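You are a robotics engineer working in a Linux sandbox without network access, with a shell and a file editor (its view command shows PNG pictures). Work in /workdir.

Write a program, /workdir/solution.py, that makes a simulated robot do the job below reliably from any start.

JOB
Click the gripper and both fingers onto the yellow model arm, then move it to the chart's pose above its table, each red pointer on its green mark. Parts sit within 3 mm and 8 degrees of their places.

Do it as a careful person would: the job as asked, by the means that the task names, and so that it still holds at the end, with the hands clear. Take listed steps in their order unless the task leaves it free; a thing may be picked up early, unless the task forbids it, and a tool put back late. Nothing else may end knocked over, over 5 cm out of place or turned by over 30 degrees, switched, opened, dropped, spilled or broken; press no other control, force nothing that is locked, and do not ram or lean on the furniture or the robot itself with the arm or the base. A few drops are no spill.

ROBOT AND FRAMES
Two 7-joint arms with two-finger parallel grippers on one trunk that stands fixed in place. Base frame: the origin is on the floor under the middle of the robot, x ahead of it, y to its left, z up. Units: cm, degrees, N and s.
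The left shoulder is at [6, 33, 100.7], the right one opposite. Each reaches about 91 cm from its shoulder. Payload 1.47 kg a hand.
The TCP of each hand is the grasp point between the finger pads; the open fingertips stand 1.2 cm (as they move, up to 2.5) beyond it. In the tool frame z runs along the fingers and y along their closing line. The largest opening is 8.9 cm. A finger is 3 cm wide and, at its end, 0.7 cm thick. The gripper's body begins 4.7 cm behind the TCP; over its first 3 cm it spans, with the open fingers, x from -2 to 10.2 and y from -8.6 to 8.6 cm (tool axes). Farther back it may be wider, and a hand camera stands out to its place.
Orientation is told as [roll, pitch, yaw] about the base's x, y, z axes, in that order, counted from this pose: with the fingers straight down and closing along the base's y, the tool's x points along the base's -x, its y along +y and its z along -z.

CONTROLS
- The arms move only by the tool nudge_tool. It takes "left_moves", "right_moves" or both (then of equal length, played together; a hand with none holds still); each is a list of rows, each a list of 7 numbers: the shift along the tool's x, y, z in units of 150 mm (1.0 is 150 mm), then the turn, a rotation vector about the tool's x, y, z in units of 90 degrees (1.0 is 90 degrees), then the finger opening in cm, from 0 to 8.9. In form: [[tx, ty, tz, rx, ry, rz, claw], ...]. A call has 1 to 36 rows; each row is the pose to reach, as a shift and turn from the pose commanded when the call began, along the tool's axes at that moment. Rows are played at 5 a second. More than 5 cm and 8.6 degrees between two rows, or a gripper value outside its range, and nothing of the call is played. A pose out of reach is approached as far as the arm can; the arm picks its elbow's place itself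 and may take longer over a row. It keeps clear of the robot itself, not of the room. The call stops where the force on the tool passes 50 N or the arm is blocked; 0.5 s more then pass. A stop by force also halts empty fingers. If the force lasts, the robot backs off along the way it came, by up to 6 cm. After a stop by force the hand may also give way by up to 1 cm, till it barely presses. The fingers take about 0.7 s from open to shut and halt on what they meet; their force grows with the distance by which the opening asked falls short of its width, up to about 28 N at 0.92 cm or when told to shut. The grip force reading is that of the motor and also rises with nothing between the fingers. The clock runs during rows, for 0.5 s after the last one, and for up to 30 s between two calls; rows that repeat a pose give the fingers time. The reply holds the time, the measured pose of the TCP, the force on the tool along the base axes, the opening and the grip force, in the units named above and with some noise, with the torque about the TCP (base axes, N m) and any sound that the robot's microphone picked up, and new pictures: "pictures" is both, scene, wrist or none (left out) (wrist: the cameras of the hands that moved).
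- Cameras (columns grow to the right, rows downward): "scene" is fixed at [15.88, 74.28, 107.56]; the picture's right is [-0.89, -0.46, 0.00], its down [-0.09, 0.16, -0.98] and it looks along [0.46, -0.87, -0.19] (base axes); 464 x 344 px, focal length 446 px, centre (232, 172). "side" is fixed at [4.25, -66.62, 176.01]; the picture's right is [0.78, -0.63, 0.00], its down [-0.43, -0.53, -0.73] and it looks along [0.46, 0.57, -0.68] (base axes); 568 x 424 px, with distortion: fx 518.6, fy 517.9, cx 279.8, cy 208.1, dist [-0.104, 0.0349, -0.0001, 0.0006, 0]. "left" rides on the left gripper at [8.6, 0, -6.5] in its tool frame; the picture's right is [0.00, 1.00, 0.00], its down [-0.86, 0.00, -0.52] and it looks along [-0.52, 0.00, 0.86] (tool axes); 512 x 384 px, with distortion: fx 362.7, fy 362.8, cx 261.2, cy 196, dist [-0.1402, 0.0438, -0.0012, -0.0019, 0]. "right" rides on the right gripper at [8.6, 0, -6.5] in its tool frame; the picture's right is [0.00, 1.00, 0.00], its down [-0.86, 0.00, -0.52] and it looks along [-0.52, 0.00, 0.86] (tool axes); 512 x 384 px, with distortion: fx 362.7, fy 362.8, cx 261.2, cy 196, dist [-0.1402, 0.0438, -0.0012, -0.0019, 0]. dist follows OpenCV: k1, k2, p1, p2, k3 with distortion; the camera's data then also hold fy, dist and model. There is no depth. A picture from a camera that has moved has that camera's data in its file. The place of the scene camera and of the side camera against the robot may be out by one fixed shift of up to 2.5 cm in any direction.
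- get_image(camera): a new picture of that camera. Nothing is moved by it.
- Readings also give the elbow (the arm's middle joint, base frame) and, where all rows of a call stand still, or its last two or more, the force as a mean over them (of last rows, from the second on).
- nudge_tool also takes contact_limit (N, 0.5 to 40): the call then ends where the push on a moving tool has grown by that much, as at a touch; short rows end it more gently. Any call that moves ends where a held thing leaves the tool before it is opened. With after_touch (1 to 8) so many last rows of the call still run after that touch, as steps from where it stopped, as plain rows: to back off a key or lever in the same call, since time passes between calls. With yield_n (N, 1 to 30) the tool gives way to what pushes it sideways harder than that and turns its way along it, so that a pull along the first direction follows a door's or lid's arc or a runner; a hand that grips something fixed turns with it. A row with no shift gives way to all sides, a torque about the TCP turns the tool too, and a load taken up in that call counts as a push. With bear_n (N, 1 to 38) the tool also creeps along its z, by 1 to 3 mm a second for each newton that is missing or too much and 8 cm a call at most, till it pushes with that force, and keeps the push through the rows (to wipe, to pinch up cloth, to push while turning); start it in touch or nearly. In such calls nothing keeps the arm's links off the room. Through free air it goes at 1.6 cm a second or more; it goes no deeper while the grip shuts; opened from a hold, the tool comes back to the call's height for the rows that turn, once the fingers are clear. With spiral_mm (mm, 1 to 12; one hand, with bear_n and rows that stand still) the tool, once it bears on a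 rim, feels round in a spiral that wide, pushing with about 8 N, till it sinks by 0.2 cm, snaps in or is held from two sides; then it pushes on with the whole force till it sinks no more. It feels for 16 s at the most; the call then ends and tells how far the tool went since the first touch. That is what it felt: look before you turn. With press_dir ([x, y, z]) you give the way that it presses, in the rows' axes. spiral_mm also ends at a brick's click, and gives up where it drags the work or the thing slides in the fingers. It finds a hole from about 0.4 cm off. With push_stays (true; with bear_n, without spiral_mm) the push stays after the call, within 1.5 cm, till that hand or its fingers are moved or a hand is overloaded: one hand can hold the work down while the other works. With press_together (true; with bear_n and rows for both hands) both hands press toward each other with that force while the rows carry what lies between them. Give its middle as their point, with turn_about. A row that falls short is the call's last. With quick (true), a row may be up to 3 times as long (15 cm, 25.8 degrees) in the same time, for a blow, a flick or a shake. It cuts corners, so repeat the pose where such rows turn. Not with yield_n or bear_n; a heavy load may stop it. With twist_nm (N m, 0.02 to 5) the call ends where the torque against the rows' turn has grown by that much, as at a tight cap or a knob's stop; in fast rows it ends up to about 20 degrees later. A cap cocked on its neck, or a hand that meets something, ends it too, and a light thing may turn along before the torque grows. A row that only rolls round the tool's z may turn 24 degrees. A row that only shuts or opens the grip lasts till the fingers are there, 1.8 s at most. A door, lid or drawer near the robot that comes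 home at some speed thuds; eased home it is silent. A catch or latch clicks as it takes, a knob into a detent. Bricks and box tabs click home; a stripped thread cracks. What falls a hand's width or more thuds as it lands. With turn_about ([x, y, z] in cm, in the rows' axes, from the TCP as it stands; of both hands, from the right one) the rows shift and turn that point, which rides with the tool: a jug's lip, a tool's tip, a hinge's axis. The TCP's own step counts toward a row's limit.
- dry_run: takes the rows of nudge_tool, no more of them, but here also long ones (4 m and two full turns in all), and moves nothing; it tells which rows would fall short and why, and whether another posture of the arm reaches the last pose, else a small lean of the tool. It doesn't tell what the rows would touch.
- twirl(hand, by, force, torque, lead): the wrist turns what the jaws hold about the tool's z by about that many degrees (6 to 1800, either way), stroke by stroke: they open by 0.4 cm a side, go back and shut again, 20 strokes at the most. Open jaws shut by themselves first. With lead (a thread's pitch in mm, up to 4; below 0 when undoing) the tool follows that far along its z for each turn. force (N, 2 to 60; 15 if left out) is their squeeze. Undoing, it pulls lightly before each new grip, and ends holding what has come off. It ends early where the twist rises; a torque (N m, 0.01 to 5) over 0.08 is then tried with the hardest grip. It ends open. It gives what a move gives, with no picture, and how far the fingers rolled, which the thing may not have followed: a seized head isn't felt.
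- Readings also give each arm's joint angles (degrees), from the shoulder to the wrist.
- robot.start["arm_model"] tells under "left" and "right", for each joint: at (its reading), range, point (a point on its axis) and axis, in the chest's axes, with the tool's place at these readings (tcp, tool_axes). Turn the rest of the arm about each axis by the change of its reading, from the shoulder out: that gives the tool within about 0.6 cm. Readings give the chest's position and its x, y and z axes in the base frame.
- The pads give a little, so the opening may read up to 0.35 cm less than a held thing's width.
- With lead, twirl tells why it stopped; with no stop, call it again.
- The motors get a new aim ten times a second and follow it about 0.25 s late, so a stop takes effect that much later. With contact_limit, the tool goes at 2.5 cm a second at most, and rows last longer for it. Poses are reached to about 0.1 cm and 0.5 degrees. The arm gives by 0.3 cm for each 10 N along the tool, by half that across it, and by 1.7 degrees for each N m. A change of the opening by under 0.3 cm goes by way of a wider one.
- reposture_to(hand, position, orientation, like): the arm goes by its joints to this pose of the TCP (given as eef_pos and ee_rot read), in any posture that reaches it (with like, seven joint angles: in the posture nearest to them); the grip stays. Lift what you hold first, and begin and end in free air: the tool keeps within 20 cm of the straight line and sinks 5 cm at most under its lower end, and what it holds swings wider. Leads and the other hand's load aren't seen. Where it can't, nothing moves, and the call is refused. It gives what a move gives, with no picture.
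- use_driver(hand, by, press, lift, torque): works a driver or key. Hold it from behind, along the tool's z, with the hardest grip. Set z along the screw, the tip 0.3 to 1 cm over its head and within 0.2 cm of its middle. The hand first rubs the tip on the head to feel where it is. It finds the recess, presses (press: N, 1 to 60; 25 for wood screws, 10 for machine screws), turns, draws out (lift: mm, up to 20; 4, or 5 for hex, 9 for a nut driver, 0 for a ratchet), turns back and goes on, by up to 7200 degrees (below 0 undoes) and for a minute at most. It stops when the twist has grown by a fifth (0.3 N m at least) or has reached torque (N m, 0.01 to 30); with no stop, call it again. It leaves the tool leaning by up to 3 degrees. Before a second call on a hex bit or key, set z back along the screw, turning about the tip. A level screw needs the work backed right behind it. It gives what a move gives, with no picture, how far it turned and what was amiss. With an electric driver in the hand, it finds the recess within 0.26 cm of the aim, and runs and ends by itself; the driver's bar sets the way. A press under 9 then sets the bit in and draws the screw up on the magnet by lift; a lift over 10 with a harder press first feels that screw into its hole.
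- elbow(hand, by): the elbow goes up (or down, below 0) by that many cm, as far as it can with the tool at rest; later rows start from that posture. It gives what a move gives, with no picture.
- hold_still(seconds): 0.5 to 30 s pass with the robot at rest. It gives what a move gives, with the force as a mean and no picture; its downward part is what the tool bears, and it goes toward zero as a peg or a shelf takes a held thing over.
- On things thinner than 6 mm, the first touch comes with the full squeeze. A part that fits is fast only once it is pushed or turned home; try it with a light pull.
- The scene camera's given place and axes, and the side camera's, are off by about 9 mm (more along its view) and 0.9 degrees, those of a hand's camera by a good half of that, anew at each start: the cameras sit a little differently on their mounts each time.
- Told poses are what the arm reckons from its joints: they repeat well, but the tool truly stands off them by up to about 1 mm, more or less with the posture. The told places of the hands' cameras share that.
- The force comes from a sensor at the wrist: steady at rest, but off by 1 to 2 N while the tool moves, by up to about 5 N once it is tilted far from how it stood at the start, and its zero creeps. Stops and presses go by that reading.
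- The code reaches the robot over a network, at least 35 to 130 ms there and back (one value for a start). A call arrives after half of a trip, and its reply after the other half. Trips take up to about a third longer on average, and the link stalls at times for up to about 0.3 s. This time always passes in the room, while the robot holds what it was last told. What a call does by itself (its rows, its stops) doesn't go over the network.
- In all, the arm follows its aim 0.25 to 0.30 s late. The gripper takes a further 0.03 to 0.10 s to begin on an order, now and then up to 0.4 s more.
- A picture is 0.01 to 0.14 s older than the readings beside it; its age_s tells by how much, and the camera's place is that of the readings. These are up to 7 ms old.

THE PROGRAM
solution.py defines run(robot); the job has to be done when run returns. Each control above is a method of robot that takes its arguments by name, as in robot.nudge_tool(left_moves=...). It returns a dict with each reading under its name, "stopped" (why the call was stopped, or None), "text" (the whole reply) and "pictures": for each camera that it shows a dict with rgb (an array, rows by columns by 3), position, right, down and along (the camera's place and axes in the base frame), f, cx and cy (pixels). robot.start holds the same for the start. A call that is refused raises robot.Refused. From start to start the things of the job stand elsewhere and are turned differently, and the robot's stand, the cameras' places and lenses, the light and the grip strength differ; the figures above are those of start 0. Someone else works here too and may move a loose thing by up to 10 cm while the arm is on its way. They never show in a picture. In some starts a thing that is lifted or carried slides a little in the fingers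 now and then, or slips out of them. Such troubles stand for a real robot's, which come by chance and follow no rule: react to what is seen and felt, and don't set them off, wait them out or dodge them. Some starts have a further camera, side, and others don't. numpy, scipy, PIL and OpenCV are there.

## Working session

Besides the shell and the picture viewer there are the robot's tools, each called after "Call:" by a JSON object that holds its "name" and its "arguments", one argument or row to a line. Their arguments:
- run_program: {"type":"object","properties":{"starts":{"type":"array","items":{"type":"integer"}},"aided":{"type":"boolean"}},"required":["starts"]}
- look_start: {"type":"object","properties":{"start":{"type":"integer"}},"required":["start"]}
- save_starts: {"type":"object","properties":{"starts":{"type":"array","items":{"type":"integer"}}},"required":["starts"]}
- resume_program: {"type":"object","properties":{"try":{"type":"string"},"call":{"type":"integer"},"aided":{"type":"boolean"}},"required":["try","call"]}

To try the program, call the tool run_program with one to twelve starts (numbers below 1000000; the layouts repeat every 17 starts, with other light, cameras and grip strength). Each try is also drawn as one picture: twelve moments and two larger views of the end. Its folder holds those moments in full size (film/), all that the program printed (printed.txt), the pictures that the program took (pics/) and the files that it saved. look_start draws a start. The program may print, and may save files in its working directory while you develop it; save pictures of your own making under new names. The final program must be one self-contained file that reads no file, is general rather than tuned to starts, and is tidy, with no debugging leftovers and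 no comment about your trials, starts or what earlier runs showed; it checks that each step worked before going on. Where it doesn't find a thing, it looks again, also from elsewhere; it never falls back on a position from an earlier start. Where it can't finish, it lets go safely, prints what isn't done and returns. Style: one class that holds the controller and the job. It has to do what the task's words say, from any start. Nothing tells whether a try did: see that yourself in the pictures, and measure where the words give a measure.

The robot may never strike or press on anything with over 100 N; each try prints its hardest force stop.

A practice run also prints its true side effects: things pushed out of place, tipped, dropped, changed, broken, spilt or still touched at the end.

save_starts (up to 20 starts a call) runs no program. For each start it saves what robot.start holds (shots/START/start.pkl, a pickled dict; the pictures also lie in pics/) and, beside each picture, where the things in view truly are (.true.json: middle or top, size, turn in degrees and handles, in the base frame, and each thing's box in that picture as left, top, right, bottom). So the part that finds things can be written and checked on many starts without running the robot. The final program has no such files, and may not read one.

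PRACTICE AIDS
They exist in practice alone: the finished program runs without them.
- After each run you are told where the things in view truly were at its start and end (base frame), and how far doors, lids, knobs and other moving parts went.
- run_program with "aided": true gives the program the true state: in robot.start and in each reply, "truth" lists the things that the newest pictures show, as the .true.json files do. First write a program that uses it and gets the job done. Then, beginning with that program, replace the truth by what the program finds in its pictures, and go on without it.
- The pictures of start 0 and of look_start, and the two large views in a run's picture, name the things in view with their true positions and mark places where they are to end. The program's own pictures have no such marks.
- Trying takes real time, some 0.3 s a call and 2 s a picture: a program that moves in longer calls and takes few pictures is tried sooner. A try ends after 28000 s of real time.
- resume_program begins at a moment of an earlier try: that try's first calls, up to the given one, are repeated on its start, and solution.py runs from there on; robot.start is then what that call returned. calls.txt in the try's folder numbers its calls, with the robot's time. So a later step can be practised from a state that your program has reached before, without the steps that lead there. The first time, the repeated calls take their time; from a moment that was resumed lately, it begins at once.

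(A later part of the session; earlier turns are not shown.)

Call:
{"name": "run_program", "arguments": {
  "starts": [3,5,7,9,10,11,12,13,14,15,16],
  "aided": true
}}

```text
start 3: the program ran to its end; ended at 262 s after 162 calls; force stops 0; side effects: none; picture: runs/016_start3/film.png
truly, at the start (base frame, cm): model gripper middle [50.4, -16.1, 75.2], turned 95.0 degrees; model finger middle [39.9, -0.8, 75.9], turned 6.0 degrees; model finger middle [54.1, 12.9, 76.9], turned 150.0 degrees; model arm flange middle [55.5, 19.7, 98.5], turned to 0.0 degrees (shut -30.0, open 150.0); model arm wrist middle [55.5, 19.7, 96.2], turned to -60.0 degrees (shut -90.0, open 120.0); model forearm middle [54.1, 25.6, 92.2], turned to 120.0 degrees (shut 0.0, open 120.0); model arm boom middle [53.1, 23.9, 86.3], turned to -60.0 degrees (shut -60.0, open 60.0); model arm turret middle [56.8, 20.4, 81.9], turned to 30.0 degrees (shut -120.0, open 120.0); model arm chart middle [77.5, -7.8, 87.3], turned -76.0 degrees; parts block middle [47.7, 35.0, 74.9], turned -90.0 degrees
truly, at the end (base frame, cm): model gripper middle [46.5, 5.3, 89.4], turned 149.0 degrees; model finger middle [45.4, 5.9, 87.0], turned -121.0 degrees; model finger middle [47.6, 4.6, 87.0], turned 58.0 degrees; red hose plug middle [36.4, 55.3, 74.7], turned -7.0 degrees; blue hose plug middle [40.0, 66.8, 74.7], turned -7.0 degrees
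truly, parts that move: model arm flange turns from -30 (shut) to 150 (open) degrees: 0 at the start, -0.2 to 90 on the way, 90 at the end; model arm wrist turns from -90 (shut) to 120 (open) degrees: -60 at the start, -60.4 to 90.3 on the way, 90.3 at the end; model forearm turns from 0 (shut) to 120 (open) degrees: 120 at the start, 60 to 120 on the way, 60 at the end; model arm boom turns from -60 (shut) to 60 (open) degrees: -60 at the start, -60 to 29.4 on the way, 29.4 at the end; model arm turret turns from -120 (shut) to 120 (open) degrees: 30 at the start, -30.3 to 30.2 on the way, -30.3 at the end
Done: parts mounted, all pointers on their marks.
real 245 s, robot 227 s; calls 162, pics 26

start 5: the program ran to its end; ended at 154 s after 124 calls; force stops 0; side effects: ma finger1 is still touched; picture: runs/016_start5/film.png
truly, at the start (base frame, cm): model gripper middle [42.8, -3.5, 75.2], turned -10.0 degrees; model finger middle [43.5, 2.6, 75.9], turned 106.0 degrees; model finger middle [45.3, 17.6, 75.9], turned 139.0 degrees; model forearm middle [59.1, 5.6, 92.2], turned to 120.0 degrees (shut 0.0, open 120.0); model arm flange middle [60.5, -0.3, 98.5], turned to 0.0 degrees (shut -30.0, open 150.0); model arm wrist middle [60.5, -0.3, 96.2], turned to -60.0 degrees (shut -90.0, open 120.0); model arm boom middle [58.1, 3.9, 86.3], turned to -60.0 degrees (shut -60.0, open 60.0); parts block middle [52.7, 15.0, 74.9], turned -90.0 degrees; red hose plug middle [41.4, 35.3, 74.7], turned -7.0 degrees; model arm turret middle [61.8, 0.4, 81.9], turned to 30.0 degrees (shut -120.0, open 120.0); black hose plug middle [52.2, 36.3, 74.7], turned -7.0 degrees; yellow hose plug middle [48.6, 42.8, 74.7], turned -7.0 degrees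; blue hose plug middle [45.0, 46.8, 74.7], turned -7.0 degrees
truly, at the end (base frame, cm): model gripper middle [60.5, -0.3, 100.2], turned -60.0 degrees; model finger middle [61.2, -1.4, 102.5], turned 120.0 degrees; model finger middle [63.0, 0.5, 120.6], turned 179.0 degrees; model arm flange middle [60.5, -0.3, 98.5], turned to -0.0 degrees (shut -30.0, open 150.0); model arm wrist middle [60.5, -0.3, 96.2], turned to -59.8 degrees (shut -90.0, open 120.0); model forearm middle [59.1, 5.6, 92.2], turned to 120.0 degrees (shut 0.0, open 120.0); model arm boom middle [58.1, 3.9, 86.3], turned to -60.0 degrees (shut -60.0, open 60.0); model arm turret middle [61.8, 0.4, 81.9], turned to 30.0 degrees (shut -120.0, open 120.0)
truly, parts that move: model forearm turns from 0 (shut) to 120 (open) degrees: 120 at the start, 120 to 120 on the way, 120 at the end; model arm flange turns from -30 (shut) to 150 (open) degrees: 0 at the start, 0 to 0 on the way, -0 at the end; model arm wrist turns from -90 (shut) to 120 (open) degrees: -60 at the start, -60 to -59.8 on the way, -59.8 at the end; model arm boom turns from -60 (shut) to 60 (open) degrees: -60 at the start, -60 to -60 on the way, -60 at the end; model arm turret turns from -120 (shut) to 120 (open) degrees: 30 at the start, 30 to 30 on the way, 30 at the end
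Stopped: no place was found to set the finger down
The hands are not parked: no place was found to set the finger down
Not done: the finger is not mounted; the model arm is not confirmed in the chart's pose
real 152 s, robot 133 s; calls 124, pics 22

start 7: the program ran to its end; ended at 257 s after 168 calls; force stops 0; side effects: none; picture: runs/016_start7/film.png
truly, at the start (base frame, cm): model gripper middle [36.4, -31.2, 75.2], turned 81.0 degrees; model finger middle [40.3, 4.9, 75.9], turned -71.0 degrees; model finger middle [37.9, -21.4, 75.9], turned -179.0 degrees; model arm flange middle [55.5, -5.3, 98.5], turned to 0.0 degrees (shut -30.0, open 150.0); model forearm middle [54.1, 0.6, 92.2], turned to 120.0 degrees (shut 0.0, open 120.0); model arm wrist middle [55.5, -5.3, 96.2], turned to -60.0 degrees (shut -90.0, open 120.0); model arm boom middle [53.1, -1.1, 86.3], turned to -60.0 degrees (shut -60.0, open 60.0); model arm turret middle [56.8, -4.6, 81.9], turned to 30.0 degrees (shut -120.0, open 120.0); parts block middle [47.7, 10.0, 74.9], turned -90.0 degrees; red hose plug middle [36.4, 30.3, 74.7], turned -7.0 degrees; black hose plug middle [47.2, 31.3, 74.7], turned -7.0 degrees
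truly, at the end (base frame, cm): model gripper middle [46.5, -19.9, 89.2], turned 149.0 degrees; model finger middle [47.6, -20.5, 86.9], turned -32.0 degrees; model finger middle [45.4, -19.2, 86.9], turned 150.0 degrees; blue hose plug middle [40.0, 41.8, 74.7], turned -7.0 degrees; model arm wrist middle [46.5, -19.8, 93.2], turned to 89.7 degrees (shut -90.0, open 120.0)
truly, parts that move: model arm flange turns from -30 (shut) to 150 (open) degrees: 0 at the start, -0.9 to 90 on the way, 90 at the end; model forearm turns from 0 (shut) to 120 (open) degrees: 120 at the start, 60.2 to 120 on the way, 60.2 at the end; model arm wrist turns from -90 (shut) to 120 (open) degrees: -60 at the start, -60.2 to 89.8 on the way, 89.7 at the end; model arm boom turns from -60 (shut) to 60 (open) degrees: -60 at the start, -60 to 29.8 on the way, 29.8 at the end; model arm turret turns from -120 (shut) to 120 (open) degrees: 30 at the start, -30.1 to 30 on the way, -30.1 at the end
Done: parts mounted, all pointers on their marks.
real 295 s, robot 268 s; calls 168, pics 28

start 9: the program ran to its end; ended at 284 s after 223 calls; force stops 0; side effects: none; picture: runs/016_start9/film.png
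truly, at the start (base frame, cm): model gripper middle [52.9, -41.4, 75.2], turned 10.0 degrees; model finger middle [47.5, 0.2, 75.9], turned -32.0 degrees; model finger middle [42.7, -18.1, 75.9], turned 21.0 degrees; model forearm middle [64.1, 0.6, 92.2], turned to 120.0 degrees (shut 0.0, open 120.0); model arm flange middle [65.5, -5.3, 98.5], turned to 0.0 degrees (shut -30.0, open 150.0); model arm wrist middle [65.5, -5.3, 96.2], turned to -60.0 degrees (shut -90.0, open 120.0); model arm boom middle [63.1, -1.1, 86.3], turned to -60.0 degrees (shut -60.0, open 60.0); parts block middle [57.7, 10.0, 74.9], turned -90.0 degrees; model arm turret middle [66.8, -4.6, 81.9], turned to 30.0 degrees (shut -120.0, open 120.0); red hose plug middle [46.4, 30.3, 74.7], turned -7.0 degrees; model arm chart middle [83.1, -31.8, 87.3], turned -105.0 degrees
truly, at the end (base frame, cm): model gripper middle [65.5, -5.3, 100.2], turned 121.0 degrees; model finger middle [66.2, -6.4, 102.5], turned -59.0 degrees; model finger middle [42.7, -18.1, 75.9], turned 21.0 degrees
truly, parts that move: model forearm turns from 0 (shut) to 120 (open) degrees: 120 at the start, 120 to 120 on the way, 120 at the end; model arm flange turns from -30 (shut) to 150 (open) degrees: 0 at the start, 0 to 0.1 on the way, -0 at the end; model arm wrist turns from -90 (shut) to 120 (open) degrees: -60 at the start, -60.1 to -60 on the way, -60.1 at the end; model arm boom turns from -60 (shut) to 60 (open) degrees: -60 at the start, -60 to -60 on the way, -60 at the end; model arm turret turns from -120 (shut) to 120 (open) degrees: 30 at the start, 30 to 30 on the way, 30 at the end
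Stopped: the finger was not found
Not done: the finger is not mounted; the model arm is not confirmed in the chart's pose
real 315 s, robot 287 s; calls 223, pics 48

start 10: the program ran to its end; ended at 279 s after 177 calls; force stops 0; side effects: none; picture: runs/016_start10/film.png
truly, at the start (base frame, cm): model gripper middle [67.0, -12.9, 75.2], turned -5.0 degrees; model finger middle [63.4, 18.4, 75.9], turned 60.0 degrees; model finger middle [52.3, 5.7, 76.9], turned 146.0 degrees; blue hose plug middle [45.0, 56.8, 74.7], turned -7.0 degrees; yellow hose plug middle [48.6, 52.8, 74.7], turned -7.0 degrees; red hose plug middle [41.4, 45.3, 74.7], turned -7.0 degrees; green hose plug middle [55.8, 55.8, 74.7], turned -7.0 degrees; black hose plug middle [52.2, 46.3, 74.7], turned -7.0 degrees
truly, at the end (base frame, cm): model gripper middle [51.6, -5.0, 89.0], turned 151.0 degrees; model finger middle [52.7, -5.6, 86.6], turned 151.0 degrees; model finger middle [50.4, -4.3, 86.6], turned 151.0 degrees; red hose plug middle [41.4, 45.3, 74.7], turned -7.0 degrees; blue hose plug middle [45.0, 56.8, 74.7], turned -7.0 degrees
truly, parts that move: model forearm turns from 0 (shut) to 120 (open) degrees: 120 at the start, 60.7 to 120 on the way, 60.7 at the end; model arm flange turns from -30 (shut) to 150 (open) degrees: 0 at the start, -0.2 to 90 on the way, 90 at the end; model arm wrist turns from -90 (shut) to 120 (open) degrees: -60 at the start, -60.2 to 89 on the way, 88.9 at the end; model arm boom turns from -60 (shut) to 60 (open) degrees: -60 at the start, -60 to 30.3 on the way, 30.3 at the end; model arm turret turns from -120 (shut) to 120 (open) degrees: 30 at the start, -29.7 to 30 on the way, -29.7 at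 the end
Done: parts mounted, all pointers on their marks.
real 278 s, robot 258 s; calls 177, pics 27

start 11: the program ran to its end; ended at 258 s after 162 calls; force stops 0; side effects: none; picture: runs/016_start11/film.png
truly, at the start (base frame, cm): model gripper middle [45.2, -36.0, 75.2], turned -58.0 degrees; model finger middle [48.2, -30.6, 75.9], turned -43.0 degrees; model finger middle [67.6, 2.4, 75.9], turned 100.0 degrees; model arm flange middle [65.5, -10.3, 98.5], turned to 0.0 degrees (shut -30.0, open 150.0); model forearm middle [64.1, -4.4, 92.2], turned to 120.0 degrees (shut 0.0, open 120.0); model arm wrist middle [65.5, -10.3, 96.2], turned to -60.0 degrees (shut -90.0, open 120.0); model arm boom middle [63.1, -6.1, 86.3], turned to -60.0 degrees (shut -60.0, open 60.0); model arm turret middle [66.8, -9.6, 81.9], turned to 30.0 degrees (shut -120.0, open 120.0); parts block middle [57.7, 5.0, 74.9], turned -90.0 degrees; red hose plug middle [46.4, 25.3, 74.7], turned -7.0 degrees
truly, at the end (base frame, cm): model gripper middle [56.6, -24.9, 89.4], turned 150.0 degrees; model finger middle [57.7, -25.6, 87.0], turned -31.0 degrees; model finger middle [55.4, -24.3, 87.0], turned 150.0 degrees
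truly, parts that move: model arm flange turns from -30 (shut) to 150 (open) degrees: 0 at the start, -0.2 to 90 on the way, 90 at the end; model forearm turns from 0 (shut) to 120 (open) degrees: 120 at the start, 59.8 to 120 on the way, 59.8 at the end; model arm wrist turns from -90 (shut) to 120 (open) degrees: -60 at the start, -60 to 89.7 on the way, 89.6 at the end; model arm boom turns from -60 (shut) to 60 (open) degrees: -60 at the start, -60 to 29.7 on the way, 29.7 at the end; model arm turret turns from -120 (shut) to 120 (open) degrees: 30 at the start, -29.9 to 30 on the way, -29.9 at the end
Done: parts mounted, all pointers on their marks.
real 266 s, robot 248 s; calls 162, pics 26

start 12: the program ran to its end; ended at 2263 s after 1401 calls; force stops 0; side effects: ma gripper on the floor; picture: runs/016_start12/film.png
truly, at the start (base frame, cm): model gripper middle [55.3, -30.7, 75.2], turned 48.0 degrees; model finger middle [63.8, 13.7, 75.9], turned 3.0 degrees; model finger middle [60.9, 7.6, 75.9], turned 59.0 degrees; model forearm middle [54.1, 0.6, 92.2], turned to 120.0 degrees (shut 0.0, open 120.0); model arm flange middle [55.5, -5.3, 98.5], turned to 0.0 degrees (shut -30.0, open 150.0); model arm wrist middle [55.5, -5.3, 96.2], turned to -60.0 degrees (shut -90.0, open 120.0); model arm boom middle [53.1, -1.1, 86.3], turned to -60.0 degrees (shut -60.0, open 60.0); model arm turret middle [56.8, -4.6, 81.9], turned to 30.0 degrees (shut -120.0, open 120.0); parts block middle [47.7, 10.0, 74.9], turned -90.0 degrees; black hose plug middle [47.2, 31.3, 74.7], turned -7.0 degrees; red hose plug middle [36.4, 30.3, 74.7], turned -7.0 degrees; yellow hose plug middle [43.6, 37.8, 74.7], turned -7.0 degrees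; green hose plug middle [50.8, 40.8, 74.7], turned -7.0 degrees; blue hose plug middle [40.0, 41.8, 74.7], turned -7.0 degrees
truly, at the end (base frame, cm): model gripper middle [29.3, 15.6, 1.2], turned -173.0 degrees; model finger middle [36.5, -18.8, 75.9], turned 0.0 degrees; model finger middle [36.6, -10.8, 75.9], turned 0.0 degrees; blue hose plug middle [40.0, 41.8, 74.7], turned -7.0 degrees
truly, parts that move: model forearm turns from 0 (shut) to 120 (open) degrees: 120 at the start, 119.6 to 120 on the way, 120 at the end; model arm flange turns from -30 (shut) to 150 (open) degrees: 0 at the start, -0.5 to 2.6 on the way, -0.5 at the end; model arm wrist turns from -90 (shut) to 120 (open) degrees: -60 at the start, -90 to -60 on the way, -90 at the end; model arm boom turns from -60 (shut) to 60 (open) degrees: -60 at the start, -60 to -50.8 on the way, -51.6 at the end; model arm turret turns from -120 (shut) to 120 (open) degrees: 30 at the start, 29.8 to 30 on the way, 29.8 at the end
Stopped: a part could not be mounted
Not done: the finger is not mounted; the finger is not mounted; the model arm is not confirmed in the chart's pose
real 1537 s, robot 1478 s; calls 1401, pics 238

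start 13: the program ran to its end; ended at 275 s after 171 calls; force stops 0; side effects: none; picture: runs/016_start13/film.png
truly, at the start (base frame, cm): model gripper middle [54.6, -26.5, 75.2], turned -143.0 degrees; model finger middle [33.7, -9.5, 75.9], turned -166.0 degrees; model finger middle [51.2, -10.6, 76.9], turned -37.0 degrees; model forearm middle [54.1, 5.6, 92.2], turned to 120.0 degrees (shut 0.0, open 120.0); model arm flange middle [55.5, -0.3, 98.5], turned to 0.0 degrees (shut -30.0, open 150.0); model arm wrist middle [55.5, -0.3, 96.2], turned to -60.0 degrees (shut -90.0, open 120.0); model arm boom middle [53.1, 3.9, 86.3], turned to -60.0 degrees (shut -60.0, open 60.0); model arm turret middle [56.8, 0.4, 81.9], turned to 30.0 degrees (shut -120.0, open 120.0); parts block middle [47.7, 15.0, 74.9], turned -90.0 degrees; model arm chart middle [73.4, -31.9, 87.3], turned -100.0 degrees
truly, at the end (base frame, cm): model gripper middle [46.6, -14.9, 89.3], turned -31.0 degrees; model finger middle [45.5, -14.2, 87.0], turned 149.0 degrees; model finger middle [47.7, -15.5, 87.0], turned -31.0 degrees
truly, parts that move: model forearm turns from 0 (shut) to 120 (open) degrees: 120 at the start, 60.3 to 120 on the way, 60.3 at the end; model arm flange turns from -30 (shut) to 150 (open) degrees: 0 at the start, -0.2 to 90 on the way, 90 at the end; model arm wrist turns from -90 (shut) to 120 (open) degrees: -60 at the start, -60.7 to 89.8 on the way, 89.8 at the end; model arm boom turns from -60 (shut) to 60 (open) degrees: -60 at the start, -60 to 29.5 on the way, 29.5 at the end; model arm turret turns from -120 (shut) to 120 (open) degrees: 30 at the start, -29.9 to 30.1 on the way, -29.9 at the end
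Done: parts mounted, all pointers on their marks.
real 319 s, robot 288 s; calls 171, pics 29

start 14: the program ran to its end; ended at 224 s after 149 calls; force stops 0; side effects: none; picture: runs/016_start14/film.png
truly, at the start (base frame, cm): model gripper middle [43.7, -32.7, 75.2], turned -49.0 degrees; model finger middle [36.1, -1.5, 75.9], turned 12.0 degrees; model finger middle [53.7, -10.2, 76.9], turned 116.0 degrees; model arm flange middle [55.5, -0.3, 98.5], turned to 0.0 degrees (shut -30.0, open 150.0); model arm wrist middle [55.5, -0.3, 96.2], turned to -60.0 degrees (shut -90.0, open 120.0); model forearm middle [54.1, 5.6, 92.2], turned to 120.0 degrees (shut 0.0, open 120.0); model arm boom middle [53.1, 3.9, 86.3], turned to -60.0 degrees (shut -60.0, open 60.0); model arm turret middle [56.8, 0.4, 81.9], turned to 30.0 degrees (shut -120.0, open 120.0); parts block middle [47.7, 15.0, 74.9], turned -90.0 degrees; model arm chart middle [74.5, -27.9, 87.3], turned -103.0 degrees; red hose plug middle [36.4, 35.3, 74.7], turned -7.0 degrees
truly, at the end (base frame, cm): model gripper middle [46.6, -14.9, 89.1], turned -30.0 degrees; model finger middle [45.4, -14.3, 86.8], turned -120.0 degrees; model finger middle [47.7, -15.6, 86.8], turned 150.0 degrees; red hose plug middle [36.4, 35.3, 74.7], turned -7.0 degrees; yellow hose plug middle [43.6, 42.8, 74.7], turned -7.0 degrees
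truly, parts that move: model arm flange turns from -30 (shut) to 150 (open) degrees: 0 at the start, -0.1 to 90 on the way, 90 at the end; model arm wrist turns from -90 (shut) to 120 (open) degrees: -60 at the start, -60.3 to 89.5 on the way, 89.5 at the end; model forearm turns from 0 (shut) to 120 (open) degrees: 120 at the start, 60.2 to 120 on the way, 60.3 at the end; model arm boom turns from -60 (shut) to 60 (open) degrees: -60 at the start, -60 to 30.2 on the way, 30.2 at the end; model arm turret turns from -120 (shut) to 120 (open) degrees: 30 at the start, -29.8 to 30 on the way, -29.8 at the end
Done: parts mounted, all pointers on their marks.
real 242 s, robot 223 s; calls 149, pics 26

start 15: the program ran to its end; ended at 227 s after 150 calls; force stops 0; side effects: none; picture: runs/016_start15/film.png
truly, at the start (base frame, cm): model gripper middle [40.0, -2.1, 75.2], turned -3.0 degrees; model finger middle [44.2, 5.7, 75.9], turned -49.0 degrees; model finger middle [54.9, 26.0, 75.9], turned -150.0 degrees; model arm flange middle [60.5, 4.7, 98.5], turned to 0.0 degrees (shut -30.0, open 150.0); model forearm middle [59.1, 10.6, 92.2], turned to 120.0 degrees (shut 0.0, open 120.0); model arm wrist middle [60.5, 4.7, 96.2], turned to -60.0 degrees (shut -90.0, open 120.0); model arm boom middle [58.1, 8.9, 86.3], turned to -60.0 degrees (shut -60.0, open 60.0); parts block middle [52.7, 20.0, 74.9], turned -90.0 degrees; model arm turret middle [61.8, 5.4, 81.9], turned to 30.0 degrees (shut -120.0, open 120.0); red hose plug middle [41.4, 40.3, 74.7], turned -7.0 degrees; black hose plug middle [52.2, 41.3, 74.7], turned -7.0 degrees; yellow hose plug middle [48.6, 47.8, 74.7], turned -7.0 degrees; blue hose plug middle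 [45.0, 51.8, 74.7], turned -7.0 degrees; model arm chart middle [83.6, -17.8, 87.3], turned -92.0 degrees; green hose plug middle [55.8, 50.8, 74.7], turned -7.0 degrees
truly, at the end (base frame, cm): model gripper middle [51.6, -10.0, 89.0], turned 150.0 degrees; model finger middle [52.7, -10.6, 86.7], turned -120.0 degrees; model finger middle [50.5, -9.3, 86.7], turned 150.0 degrees; red hose plug middle [41.4, 40.3, 74.7], turned -7.0 degrees
truly, parts that move: model arm flange turns from -30 (shut) to 150 (open) degrees: 0 at the start, 0 to 90 on the way, 90 at the end; model forearm turns from 0 (shut) to 120 (open) degrees: 120 at the start, 60.6 to 120 on the way, 60.7 at the end; model arm wrist turns from -90 (shut) to 120 (open) degrees: -60 at the start, -60.3 to 89.2 on the way, 89.2 at the end; model arm boom turns from -60 (shut) to 60 (open) degrees: -60 at the start, -60 to 30.2 on the way, 30.2 at the end; model arm turret turns from -120 (shut) to 120 (open) degrees: 30 at the start, -29.7 to 30 on the way, -29.7 at the end
Done: parts mounted, all pointers on their marks.
real 247 s, robot 220 s; calls 150, pics 26

start 16: the program ran to its end; ended at 151 s after 103 calls; force stops 0; side effects: none; picture: runs/016_start16/film.png
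truly, at the start (base frame, cm): model gripper middle [47.8, -20.4, 75.2], turned 22.0 degrees; model finger middle [58.6, 0.2, 76.9], turned -96.0 degrees; model finger middle [57.9, 24.2, 74.6], turned -61.0 degrees; model arm flange middle [60.5, 9.7, 98.5], turned to 0.0 degrees (shut -30.0, open 150.0); model forearm middle [59.1, 15.6, 92.2], turned to 120.0 degrees (shut 0.0, open 120.0); model arm wrist middle [60.5, 9.7, 96.2], turned to -60.0 degrees (shut -90.0, open 120.0); model arm boom middle [58.1, 13.9, 86.3], turned to -60.0 degrees (shut -60.0, open 60.0); parts block middle [49.8, 24.2, 74.9], turned -82.0 degrees; model arm turret middle [61.8, 10.4, 81.9], turned to 30.0 degrees (shut -120.0, open 120.0); red hose plug middle [41.4, 45.3, 74.7], turned -7.0 degrees; black hose plug middle [52.2, 46.3, 74.7], turned -7.0 degrees
truly, at the end (base frame, cm): model gripper middle [60.5, 9.7, 100.2], turned 120.0 degrees; model finger middle [61.2, 8.6, 102.5], turned -60.0 degrees; model finger middle [57.9, 24.2, 74.6], turned -61.0 degrees; red hose plug middle [41.4, 45.3, 74.7], turned -7.0 degrees; blue hose plug middle [45.0, 56.8, 74.7], turned -7.0 degrees
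truly, parts that move: model arm flange turns from -30 (shut) to 150 (open) degrees: 0 at the start, 0 to 0 on the way, 0 at the end; model forearm turns from 0 (shut) to 120 (open) degrees: 120 at the start, 120 to 120 on the way, 120 at the end; model arm wrist turns from -90 (shut) to 120 (open) degrees: -60 at the start, -60.2 to -59.9 on the way, -59.9 at the end; model arm boom turns from -60 (shut) to 60 (open) degrees: -60 at the start, -60 to -60 on the way, -60 at the end; model arm turret turns from -120 (shut) to 120 (open) degrees: 30 at the start, 30 to 30 on the way, 30 at the end
Stopped: the finger cannot be gripped where it is
Not done: the finger is not mounted; the model arm is not confirmed in the chart's pose
real 139 s, robot 123 s; calls 103, pics 20
```

```bash
cd /workdir/runs; for s in 5 9 16; do echo "=== $s"; cut -c1-330 016_start$s/log.txt | grep -v "heard: click" | grep -v "^inspect\|^read_goal"; done; echo === 12; cut -c1-330 016_start12/log.txt | head -40
```

```text
=== 5
survey [2-41 v9 cpu 5] (array([61.47,  0.23, 74.92]), 10)
take_stock [41-41 v9 cpu 7] gripper [-18.58  -3.71] z1.0 m1.44 err [ 0.09  0.02 -0.12] tilt 0/0 | parts block [-8.73 14.86] z1.0 m1.29 err [ 0.03  0.09 -0.11] tilt 0/0 | finger [-16.19  17.44] z1.0 m1.00 err [-0.02  0.07 -0.14] tilt 0/0 | finger [-17.87   2.46] z1.0 m0.97 err [ 0.09  0.09 -0.13] tilt 0/0
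pick [48-59 v13 cpu 0] (True, 'left', 'total 1.3 lean 15 open 4.8', array([0.91]), 2.59)
measure_grip [65-65 v14 cpu 0] ('share 0.65', array([0.23]), array([ 0.02,  0.  , -0.03]), 'err [ 0.02  0.14 -0.13] tilt 0/1')
measure_seat [65-65 v14 cpu 0] (0, (array([-0.  , -0.02,  0.  ,  0.21,  0.  ]), array([0.69])))
   [67 nudge_tool] ['heard: snap']
confirm [71-71 v15 cpu 0] ([True, False, False], (array([ 0.  , -0.02, -0.01]), array([0.81])))
seat [59-71 v15 cpu 0] [True, False, False]
pick [71-83 v17 cpu 0] (True, 'left', 'total 1.7 lean 15 open 3.4', array([0.56]), 1.21)
measure_grip [88-88 v18 cpu 0] ('share 0.61', array([0.45]), array([0.  , 0.  , 0.01]), 'err [ 0.02  0.13 -0.12] tilt 0/1')
measure_seat [88-88 v18 cpu 0] (1, (array([ 0.02, -0.03, -0.02,  0.29,  0.  ]), array([0.74])))
   [90 nudge_tool] ['heard: snap']
confirm [94-94 v19 cpu 0] ([True, True, False], (array([ 0.01, -0.13, -0.05]), array([0.71])))
seat [83-94 v19 cpu 0] [True, True, False]
pick [94-107 v21 cpu 1] (True, 'left', 'total 5.2 lean 0 open 3.4', array([0.6]), 1.21)
   [110 reposture_to] REFUSED it found no way there; nothing moved
   [111 reposture_to] REFUSED it found no way there; nothing moved
   [112 reposture_to] REFUSED it found no way there; nothing moved
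   [113 reposture_to] REFUSED it found no way there; nothing moved
   [114 reposture_to] REFUSED it found no way there; nothing moved
   [115 reposture_to] REFUSED it found no way there; nothing moved
   [116 reposture_to] REFUSED it found no way there; nothing moved
   [117 reposture_to] REFUSED it found no way there; nothing moved
   [118 reposture_to] REFUSED it found no way there; nothing moved
   [119 reposture_to] REFUSED it found no way there; nothing moved
   [120 reposture_to] REFUSED it found no way there; nothing moved
   [121 reposture_to] REFUSED it found no way there; nothing moved
   [122 reposture_to] REFUSED it found no way there; nothing moved
   [124 reposture_to] REFUSED it found no way there; nothing moved
=== 9
survey [2-45 v9 cpu 5] (array([66.39, -4.78, 75.01]), 10)
take_stock [45-45 v9 cpu 12] gripper [-13.38 -36.66] z1.0 m1.39 err [ 0.11 -0.05  0.04] tilt 0/0 | parts block [-8.76 14.79] z1.0 m1.23 err [-0.06  0.01  0.01] tilt 0/0 | finger [-18.88   5.  ] z1.0 m0.94 err [ 0.01  0.02 -0.02] tilt 0/0
pick [52-64 v13 cpu 0] (True, 'right', 'total 2.0 lean 15 open 7.0', array([0.95]), 4.8)
measure_grip [69-69 v14 cpu 0] ('share 0.64', array([0.38]), array([0.05, 0.  , 0.05]), 'err [-0.03  0.03  0.05] tilt 0/1')
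measure_seat [69-69 v14 cpu 0] (0, (array([ 0.03,  0.13, -0.04, -0.15, -0.14]), array([0.64])))
   [72 nudge_tool] ['heard: snap']
confirm [76-76 v15 cpu 0] ([True, False, False], (array([ 0.08,  0.1 , -0.04]), array([0.87])))
seat [64-76 v15 cpu 0] [True, False, False]
pick [76-88 v17 cpu 0] (True, 'right', 'total 1.6 lean 15 open 3.4', array([0.74]), 1.2)
measure_grip [94-94 v18 cpu 0] ('share 0.57', array([0.7]), array([0.03, 0.  , 0.01]), 'err [0.03 0.04 0.02] tilt 0/1')
measure_seat [94-94 v18 cpu 0] (1, (array([ 0.03,  0.11, -0.02, -0.31,  0.49]), array([0.81])))
   [96 nudge_tool] ['heard: snap']
confirm [100-100 v19 cpu 0] ([True, True, False], (array([0.1, 0.1, 0. ]), array([0.83])))
seat [88-100 v19 cpu 1] [True, True, False]
take_stock [144-144 v29 cpu 1] parts block [-8.76 14.79] z1.0 m1.23 err [-0.06  0.01  0.01] tilt 0/0
take_stock [161-161 v32 cpu 0] parts block [-8.76 14.79] z1.0 m1.23 err [-0.06  0.01  0.01] tilt 0/0
search_near [144-161 v32 cpu 1] 
take_stock [179-179 v35 cpu 0] parts block [-8.76 14.79] z1.0 m1.23 err [-0.06  0.01  0.01] tilt 0/0
search_near [161-179 v35 cpu 1] 
take_stock [192-192 v38 cpu 0] parts block [-8.76 14.79] z1.0 m1.23 err [-0.06  0.01  0.01] tilt 0/0
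search_near [179-192 v38 cpu 1] 
take_stock [203-203 v41 cpu 0] parts block [-8.76 14.79] z1.0 m1.23 err [-0.06  0.01  0.01] tilt 0/0
search_near [192-203 v41 cpu 1] 
take_stock [213-213 v44 cpu 0] parts block [-8.76 14.79] z1.0 m1.23 
search_near [203-213 v44 cpu 0] 
take_stock [222-222 v47 cpu 0] parts block [-8.76 14.79] z1.0 m1.23 
search_near [213-222 v47 cpu 0] 
=== 16
survey [2-47 v9 cpu 5] (array([61.41, 10.24, 75.05]), 10)
take_stock [47-47 v9 cpu 7] gripper [-13.65 -30.58] z1.0 m1.55 err [-0.05  0.06  0.12] tilt 0/0 | parts block [-11.57  14.02] z1.0 m1.25 err [0.04 0.06 0.02] tilt 0/0 | finger [-4.43 13.41] z0.0 m1.26 err [ 0.04 -0.03  0.04] tilt 90/90 | finger [ -2.76 -10.04] z1.0 m1.05 err [ 0.04 -0.    0.  ] tilt 0/0
pick [54-64 v13 cpu 0] (True, 'left', 'total 1.5 lean 0 open 4.8', array([0.88]), 2.6)
measure_grip [68-68 v14 cpu 0] ('share 0.68', array([-0.06]), array([0.05, 0.  , 0.06]), 'err [0.04 0.07 0.  ] tilt 0/0')
measure_seat [68-68 v14 cpu 0] (0, (array([-0.  ,  0.01, -0.  , -0.09, -0.01]), array([0.71])))
   [70 nudge_tool] ['heard: snap']
confirm [74-74 v15 cpu 0] ([True, False, False], (array([-0.01,  0.02, -0.01]), array([0.91])))
seat [64-74 v15 cpu 0] [True, False, False]
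pick [74-87 v17 cpu 0] (True, 'left', 'total 1.6 lean 15 open 3.4', array([0.83]), 1.2)
measure_grip [93-93 v18 cpu 0] ('share 0.53', array([0.1]), array([ 0.  ,  0.  , -0.03]), 'err [0.04 0.03 0.07] tilt 0/0')
measure_seat [93-93 v18 cpu 0] (1, (array([-0.01, -0.04, -0.  ,  0.07,  0.19]), array([0.81])))
   [95 nudge_tool] ['heard: snap']
confirm [99-99 v19 cpu 0] ([True, True, False], (array([ 0.01, -0.04,  0.04]), array([0.78])))
seat [87-99 v19 cpu 0] [True, True, False]
=== 12
survey [2-42 v9 cpu 5] (array([56.46, -4.79, 74.98]), 10)
take_stock [42-42 v9 cpu 8] gripper [ -1.02 -25.89] z1.0 m1.59 err [ 0.15  0.02 -0.05] tilt 0/0 | parts block [-8.77 14.79] z1.0 m1.30 err [-0.01  0.01 -0.01] tilt 0/0 | finger [ 4.38 12.42] z1.0 m0.87 err [-0.05  0.04 -0.02] tilt 0/0 | finger [ 7.28 18.49] z1.0 m0.85 err [-0.05  0.   -0.01] tilt 0/0
inspect [42-49 v11 cpu 0] (array([ 30.29, -59.96, 119.77, -60.47,   0.13]), [30.0, -60.0, 120.0, -60.0, 0.0], array([0.6 , 0.66]), array([-59.48,  91.39, -60.43, 151.  ,  85.33]))
read_goal [42-49 v11 cpu 0] [-30.  30.  60.  90.  90.]
pick [49-62 v13 cpu 0] (True, 'right', 'total 1.4 lean 0 open 4.8', array([0.95]), 2.61)
measure_grip [67-67 v14 cpu 0] ('share 0.43', array([0.02]), array([-0.08,  0.  , -0.06]), 'err [ 0.01 -0.   -0.06] tilt 1/0')
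measure_seat [67-67 v14 cpu 0] (0, (array([ 0.05,  0.03, -0.  ,  0.58, -0.06]), array([0.74])))
   [69 nudge_tool] ["stopped in row 12 (right hand): the force on the tool changed by as much as was asked; the commanded pose now lies on the row's li"]
measure_grip [72-72 v15 cpu 0] ('share 0.48', array([-0.02]), array([-0.02,  0.  ,  0.01]), 'err [ 0.06  0.01 -0.01] tilt 0/0')
measure_seat [72-72 v15 cpu 0] (0, (array([ 0.02,  0.02, -0.  ,  0.63,  0.  ]), array([0.77])))
   [74 nudge_tool] ['heard: snap', "stopped in row 15 (right hand): the force on the tool changed by as much as was asked; the commanded pose now lies on the row's li"]
confirm [78-78 v16 cpu 0] ([True, False, False], (array([ 0.04,  0.  , -0.  ]), array([0.87])))
seat [62-78 v16 cpu 0] [True, False, False]
   [89 nudge_tool] ['the right forearm leant on something, up to 23 N', 'heard: click']
   [90 nudge_tool] ['the right forearm leant on something, up to 11 N']
   [91 nudge_tool] ['the right forearm leant on something, up to 10 N']
pick [78-91 v18 cpu 0] (True, 'right', 'total 2.1 lean 0 open 3.4', array([0.4]), 1.19)
measure_grip [95-95 v19 cpu 0] ('share 0.62', array([0.11]), array([0.01, 0.  , 0.01]), 'err [ 0.1  -0.01 -0.05] tilt 1/1')
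measure_seat [95-95 v19 cpu 0] (1, (array([ 0.  ,  0.16, -0.02, -0.51,  0.03]), array([0.24])))
measure_grip [101-101 v20 cpu 0] ('share 0.64', array([0.17]), array([0.03, 0.  , 0.02]), 'err [0.17 0.02 0.01] tilt 2/1')
measure_seat [101-101 v20 cpu 0] (1, (array([-0.03,  0.2 , -0.02, -0.7 ,  0.24]), array([0.23])))
   [103 nudge_tool] ["stopped in row 15 (right hand): the force on the tool changed by as much as was asked; the commanded pose now lies on the row's li"]
   [105 nudge_tool] ['heard: pop, thud']
   [106 nudge_tool] ['heard: thud']
measure_grip [107-107 v21 cpu 0] ('share 0.60', array([-0.2]), array([0.02, 0.  , 0.06]), 'err [ 0.19  0.03 -0.01] tilt 2/1')
measure_seat [107-107 v21 cpu 0] (1, (array([-0.04,  0.02,  0.01, -0.18, -0.05]), array([0.1])))
measure_grip [113-113 v22 cpu 0] ('share 0.58', array([0.04]), array([-0.  , -0.  ,  0.01]), 'err [0.12 0.   0.05] tilt 1/1')
measure_seat [113-113 v22 cpu 0] (1, (array([-0.01,  0.01,  0.  , -0.09, -0.16]), array([0.11])))
measure_grip [119-119 v23 cpu 0] ('share 0.57', array([-0.06]), array([0.  , 0.  , 0.01]), 'err [0.16 0.02 0.06] tilt 1/1')
measure_seat [119-119 v23 cpu 0] (1, (array([-0.07, -0.05,  0.03,  0.07,  0.28]), array([0.12])))
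measure_grip [125-125 v24 cpu 0] ('share 0.58', array([-0.1]), array([-0.02,  0.  , -0.  ]), 'err [0.2  0.01 0.03] tilt 1/1')
measure_seat [125-125 v24 cpu 0] (1, (array([-0.08, -0.04,  0.03,  0.01,  0.28]), array([0.12])))
measure_grip [131-131 v25 cpu 0] ('share 0.60', array([0.25]), array([-0.  ,  0.  ,  0.03]), 'err [ 0.16  0.05 -0.05] tilt 1/1')
measure_seat [131-131 v25 cpu 0] (1, (array([-0.02, -0.05,  0.01,  0.08, -0.35]), array([0.12])))
measure_grip [137-137 v26 cpu 0] ('share 0.59', array([0.1]), array([-0.02, -0.  , -0.  ]), 'err [ 0.15 -0.05 -0.05] tilt 1/1')
measure_seat [137-137 v26 cpu 0] (1, (array([-0.07, -0.07,  0.03,  0.13,  0.09]), array([0.12])))
measure_grip [143-143 v27 cpu 0] ('share 0.59', array([-0.02]), array([-0.,  0.,  0.]), 'err [ 0.13 -0.02  0.01] tilt 1/1')
measure_seat [143-143 v27 cpu 0] (1, (array([-0.06, -0.03,  0.02,  0.01,  0.19]), array([0.15])))
measure_grip [149-149 v28 cpu 0] ('share 0.62', array([0.07]), array([0.01, 0.  , 0.  ]), 'err [ 0.17  0.04 -0.07] tilt 1/1')
measure_seat [149-149 v28 cpu 0] (1, (array([-0.01,  0.01,  0.01, -0.03, -0.03]), array([0.12])))
```

```bash
cd /workdir/runs; for s in 3 7 10 11 13 14 15; do echo "=== $s"; cut -c1-200 016_start$s/log.txt | grep -v "heard: click" | grep -v "^inspect\|^read_goal\|heard: snap'\]\|^confirm\|^seat\|^check\|^turn_j\|^survey"; done
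```

```text
=== 3
take_stock [47-47 v9 cpu 7] gripper [ -5.94 -36.35] z1.0 m1.33 err [ 0.03  0.05 -0.06] tilt 0/0 | parts block [-8.72 14.8 ] z1.0 m1.25 err [-0.06  0.1   0.03] tilt 0/0 | finger [-2.39 -7.31] z1.0 m0.9
pick [55-65 v13 cpu 0] (True, 'left', 'total 1.0 lean 0 open 4.8', array([0.95]), 2.61)
measure_grip [69-69 v14 cpu 0] ('share 0.49', array([-0.45]), array([ 0.01,  0.  , -0.03]), 'err [-0.02  0.1   0.04] tilt 0/0')
measure_seat [69-69 v14 cpu 0] (0, (array([-0.03, -0.01,  0.01,  0.31,  0.06]), array([0.58])))
pick [75-88 v17 cpu 0] (True, 'left', 'total 1.5 lean 15 open 3.4', array([0.71]), 1.19)
measure_grip [94-94 v18 cpu 0] ('share 0.68', array([0.42]), array([-0.  ,  0.  , -0.04]), 'err [0.03 0.03 0.08] tilt 0/1')
measure_seat [94-94 v18 cpu 0] (1, (array([-0.01, -0.03,  0.04,  0.17, -0.06]), array([0.86])))
pick [100-111 v21 cpu 0] (True, 'left', 'total 2.2 lean 0 open 3.4', array([0.59]), 1.19)
measure_grip [115-115 v22 cpu 0] ('share 0.68', array([0.52]), array([ 0.,  0., -0.]), 'err [-0.06  0.08  0.1 ] tilt 1/1')
measure_seat [115-115 v22 cpu 0] (2, (array([-0.  , -0.03,  0.05,  0.28, -0.26]), array([0.83])))
=== 7
take_stock [46-46 v9 cpu 10] gripper [-20.03 -26.42] z1.0 m1.45 err [-0.04 -0.02 -0.04] tilt 0/0 | parts block [-8.71 14.81] z1.0 m1.33 err [-0.03  0.01 -0.08] tilt 0/0 | finger [-18.49 -16.62] z1.0 m
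pick [53-63 v13 cpu 0] (True, 'left', 'total 1.1 lean 15 open 4.8', array([0.94]), 2.6)
measure_grip [67-67 v14 cpu 0] ('share 0.48', array([0.25]), array([ 0.01,  0.  , -0.03]), 'err [-0.07 -0.05 -0.02] tilt 0/0')
measure_seat [67-67 v14 cpu 0] (0, (array([-0.01,  0.01,  0.  , -0.07,  0.  ]), array([0.69])))
pick [73-88 v17 cpu 0] (True, 'right', 'total 2.0 lean 0 open 3.4', array([0.47]), 1.2)
measure_grip [94-94 v18 cpu 0] ('share 0.27', array([0.2]), array([ 0.  ,  0.  , -0.02]), 'err [-0.01  0.06 -0.03] tilt 0/0')
measure_seat [94-94 v18 cpu 0] (1, (array([-0.14,  0.  ,  0.03, -0.39, -0.14]), array([0.67])))
   [96 nudge_tool] ["stopped in row 10 (right hand): the force on the tool changed by as much as was asked; the commanded pose now lies on the row's li"]
measure_grip [99-99 v19 cpu 0] ('share 0.32', array([0.15]), array([-0., -0., -0.]), 'err [-0.07  0.04 -0.11] tilt 0/0')
measure_seat [99-99 v19 cpu 0] (1, (array([-0.13,  0.01,  0.02, -0.39,  0.06]), array([0.74])))
   [101 nudge_tool] ["stopped in row 10 (right hand): the force on the tool changed by as much as was asked; the commanded pose now lies on the row's li"]
measure_grip [104-104 v20 cpu 0] ('share 0.29', array([-0.04]), array([-0.,  0.,  0.]), 'err [-0.05  0.05 -0.07] tilt 0/0')
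measure_seat [104-104 v20 cpu 0] (1, (array([-0.14, -0.01,  0.01, -0.33,  0.18]), array([0.75])))
pick [110-122 v23 cpu 0] (True, 'right', 'total 2.5 lean 15 open 3.4', array([0.78]), 1.2)
measure_grip [128-128 v24 cpu 0] ('share 0.33', array([0.13]), array([ 0.02,  0.  , -0.  ]), 'err [-0.12  0.15 -0.11] tilt 0/0')
measure_seat [128-128 v24 cpu 0] (2, (array([-0.16,  0.  ,  0.06,  0.23, -0.64]), array([0.89])))
=== 10
take_stock [63-63 v10 cpu 7] gripper [  5.47 -23.11] z1.0 m1.35 err [-0.19 -0.08 -0.08] tilt 0/0 | parts block [-8.71 14.86] z1.0 m1.20 err [-0.07 -0.01 -0.11] tilt 0/0 | finger [1.97 8.21] z1.0 m0.97
pick [70-85 v14 cpu 0] (True, 'right', 'total 3.2 lean 15 open 7.0', array([0.85]), 4.8)
measure_grip [90-90 v15 cpu 0] ('share 0.39', array([0.04]), array([-0.08,  0.  , -0.04]), 'err [-0.   -0.02 -0.1 ] tilt 0/0')
measure_seat [90-90 v15 cpu 0] (0, (array([ 0.1 , -0.05, -0.03,  0.35, -0.12]), array([0.56])))
pick [96-110 v18 cpu 0] (True, 'left', 'total 2.4 lean 30 open 3.4', array([0.81]), 1.2)
measure_grip [116-116 v19 cpu 0] ('share 0.47', array([0.3]), array([ 0.03, -0.  ,  0.  ]), 'err [ 0.06 -0.04 -0.03] tilt 1/0')
measure_seat [116-116 v19 cpu 0] (1, (array([ 0.13, -0.04, -0.01,  0.33, -0.2 ]), array([0.86])))
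pick [122-134 v22 cpu 1] (True, 'left', 'total 3.0 lean 0 open 3.4', array([0.65]), 1.2)
measure_grip [139-139 v23 cpu 0] ('share 0.39', array([0.04]), array([-0.01,  0.  , -0.02]), 'err [-0.05  0.09 -0.2 ] tilt 1/0')
measure_seat [139-139 v23 cpu 0] (2, (array([ 0.04,  0.  , -0.06,  0.11, -0.3 ]), array([0.82])))
=== 11
take_stock [49-49 v9 cpu 6] gripper [-21.19 -26.23] z1.0 m1.48 err [-0.04 -0.04  0.14] tilt 0/0 | parts block [-8.7  14.82] z1.0 m1.32 err [-0.06  0.01  0.04] tilt 0/0 | finger [-18.25 -20.76] z1.0 m1
pick [56-66 v13 cpu 0] (True, 'right', 'total 2.6 lean 15 open 7.0', array([0.86]), 4.79)
measure_grip [72-72 v14 cpu 0] ('share 0.55', array([0.12]), array([0.06, 0.  , 0.04]), 'err [-0.07  0.04 -0.04] tilt 2/2')
measure_seat [72-72 v14 cpu 0] (0, (array([-0.07,  0.18, -0.02, -0.38,  0.08]), array([0.65])))
pick [78-92 v17 cpu 0] (True, 'left', 'total 3.7 lean 30 open 3.4', array([0.66]), 1.19)
measure_grip [96-96 v18 cpu 0] ('share 0.56', array([0.03]), array([ 0.,  0., -0.]), 'err [-0.01  0.01  0.08] tilt 2/2')
measure_seat [96-96 v18 cpu 0] (2, (array([-0.05,  0.02,  0.04, -0.19, -0.13]), array([0.88])))
pick [102-112 v21 cpu 0] (True, 'left', 'total 3.3 lean 30 open 3.4', array([0.77]), 1.19)
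measure_grip [116-116 v22 cpu 0] ('share 0.69', array([0.36]), array([ 0.01,  0.  , -0.01]), 'err [0.01 0.03 0.09] tilt 1/1')
measure_seat [116-116 v22 cpu 0] (1, (array([-0.06,  0.06,  0.01, -0.28, -0.02]), array([0.84])))
=== 13
take_stock [46-46 v9 cpu 15] gripper [ -1.62 -26.69] z1.0 m1.43 err [0.19 0.04 0.  ] tilt 0/0 | parts block [-8.75 14.81] z1.0 m1.20 err [-0.04  0.04  0.02] tilt 0/0 | finger [-22.7   -9.75] z1.0 m0.9
pick [52-65 v13 cpu 0] (True, 'right', 'total 1.8 lean 0 open 4.8', array([0.85]), 2.6)
measure_grip [69-69 v14 cpu 0] ('share 0.26', array([-0.44]), array([ 0.01,  0.  , -0.01]), 'err [-0.1   0.14  0.14] tilt 1/1')
measure_seat [69-69 v14 cpu 0] (0, (array([ 0.05,  0.2 ,  0.03, -0.38,  0.  ]), array([0.5])))
   [71 nudge_tool] ["stopped in row 11 (right hand): the force on the tool changed by as much as was asked; the commanded pose now lies on the row's li"]
measure_grip [74-74 v15 cpu 0] ('share 0.29', array([0.02]), array([0.02, 0.  , 0.01]), 'err [-0.12  0.2   0.08] tilt 1/1')
measure_seat [74-74 v15 cpu 0] (0, (array([ 0.03,  0.2 ,  0.03, -0.39,  0.08]), array([0.5])))
   [76 nudge_tool] ['heard: snap', "stopped in row 15 (right hand): the force on the tool changed by as much as was asked; the commanded pose now lies on the row's li"]
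pick [80-93 v18 cpu 2] (True, 'right', 'total 1.7 lean 0 open 3.4', array([0.46]), 1.2)
measure_grip [99-99 v19 cpu 0] ('share 0.41', array([-0.09]), array([-0.07,  0.  , -0.07]), 'err [-0.1   0.14  0.08] tilt 1/0')
measure_seat [99-99 v19 cpu 0] (1, (array([ 0.04,  0.18,  0.04, -0.69,  0.34]), array([0.75])))
   [101 nudge_tool] ['heard: snap', "stopped in row 15 (right hand): the force on the tool changed by as much as was asked; the commanded pose now lies on the row's li"]
pick [105-117 v22 cpu 0] (True, 'right', 'total 2.7 lean 15 open 3.4', array([0.69]), 1.2)
measure_grip [122-122 v23 cpu 0] ('share 0.41', array([0.03]), array([-0.07,  0.  , -0.05]), 'err [-0.02  0.08  0.18] tilt 0/0')
measure_seat [122-122 v23 cpu 0] (2, (array([ 0.02,  0.19,  0.09, -0.21,  0.1 ]), array([0.78])))
   [124 nudge_tool] ["stopped in row 11 (right hand): the force on the tool changed by as much as was asked; the commanded pose now lies on the row's li"]
measure_grip [127-127 v24 cpu 0] ('share 0.41', array([-0.15]), array([-0.01,  0.  ,  0.02]), 'err [0.05 0.08 0.2 ] tilt 0/0')
measure_seat [127-127 v24 cpu 0] (2, (array([ 0.03,  0.2 ,  0.08, -0.64, -0.18]), array([0.8])))
   [129 nudge_tool] ["stopped in row 11 (right hand): the force on the tool changed by as much as was asked; the commanded pose now lies on the row's li"]
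measure_grip [132-132 v25 cpu 0] ('share 0.40', array([-0.05]), array([0.01, 0.  , 0.02]), 'err [0.01 0.05 0.22] tilt 1/1')
measure_seat [132-132 v25 cpu 0] (2, (array([ 0.03,  0.21,  0.07, -0.67, -0.29]), array([0.81])))
=== 14
take_stock [40-40 v9 cpu 7] gripper [-12.71 -32.89] z1.0 m1.45 err [ 0.01  0.   -0.07] tilt 0/0 | parts block [-8.74 14.82] z1.0 m1.30 err [-0.02  0.01 -0.09] tilt 0/0 | finger [ -2.65 -10.35] z1.0 m1
pick [46-59 v13 cpu 0] (True, 'right', 'total 1.5 lean 0 open 4.8', array([0.93]), 2.6)
measure_grip [64-64 v14 cpu 0] ('share 0.51', array([-0.15]), array([0.02, 0.  , 0.01]), 'err [-0.01 -0.12 -0.11] tilt 0/0')
measure_seat [64-64 v14 cpu 0] (0, (array([ 0.07, -0.09,  0.02,  0.29,  0.  ]), array([0.67])))
pick [71-84 v17 cpu 0] (True, 'right', 'total 1.6 lean 0 open 3.4', array([0.56]), 1.2)
measure_grip [90-90 v18 cpu 0] ('share 0.63', array([0.32]), array([-0.  ,  0.  , -0.02]), 'err [ 0.05 -0.03 -0.09] tilt 0/0')
measure_seat [90-90 v18 cpu 0] (1, (array([ 0.01, -0.05, -0.05,  0.5 ,  0.23]), array([0.83])))
pick [96-107 v21 cpu 0] (True, 'right', 'total 2.6 lean 0 open 3.4', array([0.49]), 1.2)
measure_grip [111-111 v22 cpu 0] ('share 0.69', array([0.44]), array([ 0.02, -0.  ,  0.01]), 'err [ 0.05 -0.01 -0.09] tilt 0/0')
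measure_seat [111-111 v22 cpu 0] (2, (array([ 0.02, -0.05, -0.01,  0.26,  0.2 ]), array([0.65])))
=== 15
take_stock [45-45 v9 cpu 11] gripper [-21.4   -7.35] z1.0 m1.46 err [-0.01 -0.04 -0.04] tilt 0/0 | parts block [-8.78 14.81] z1.0 m1.19 err [-0.09  0.02 -0.09] tilt 0/0 | finger [-17.21   0.53] z1.0 m
pick [51-62 v13 cpu 0] (True, 'left', 'total 1.4 lean 15 open 4.8', array([0.84]), 2.6)
measure_grip [67-67 v14 cpu 0] ('share 0.74', array([0.18]), array([-0.07,  0.  , -0.03]), 'err [ 0.01 -0.01 -0.08] tilt 0/0')
measure_seat [67-67 v14 cpu 0] (0, (array([ 0.02, -0.02,  0.01, -0.07,  0.  ]), array([0.74])))
pick [73-86 v17 cpu 0] (True, 'left', 'total 1.7 lean 15 open 3.4', array([0.84]), 1.2)
measure_grip [92-92 v18 cpu 0] ('share 0.62', array([0.49]), array([-0.04,  0.  , -0.04]), 'err [-0.03  0.05 -0.16] tilt 0/1')
measure_seat [92-92 v18 cpu 0] (1, (array([-0.01, -0.01, -0.01,  0.01,  0.07]), array([0.84])))
pick [98-110 v21 cpu 0] (True, 'left', 'total 3.0 lean 0 open 3.4', array([0.62]), 1.2)
measure_grip [115-115 v22 cpu 0] ('share 0.48', array([0.19]), array([-0.04,  0.  , -0.06]), 'err [-0.02  0.05 -0.09] tilt 0/0')
measure_seat [115-115 v22 cpu 0] (2, (array([-0.02,  0.02, -0.05,  0.08,  0.06]), array([0.82])))
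```

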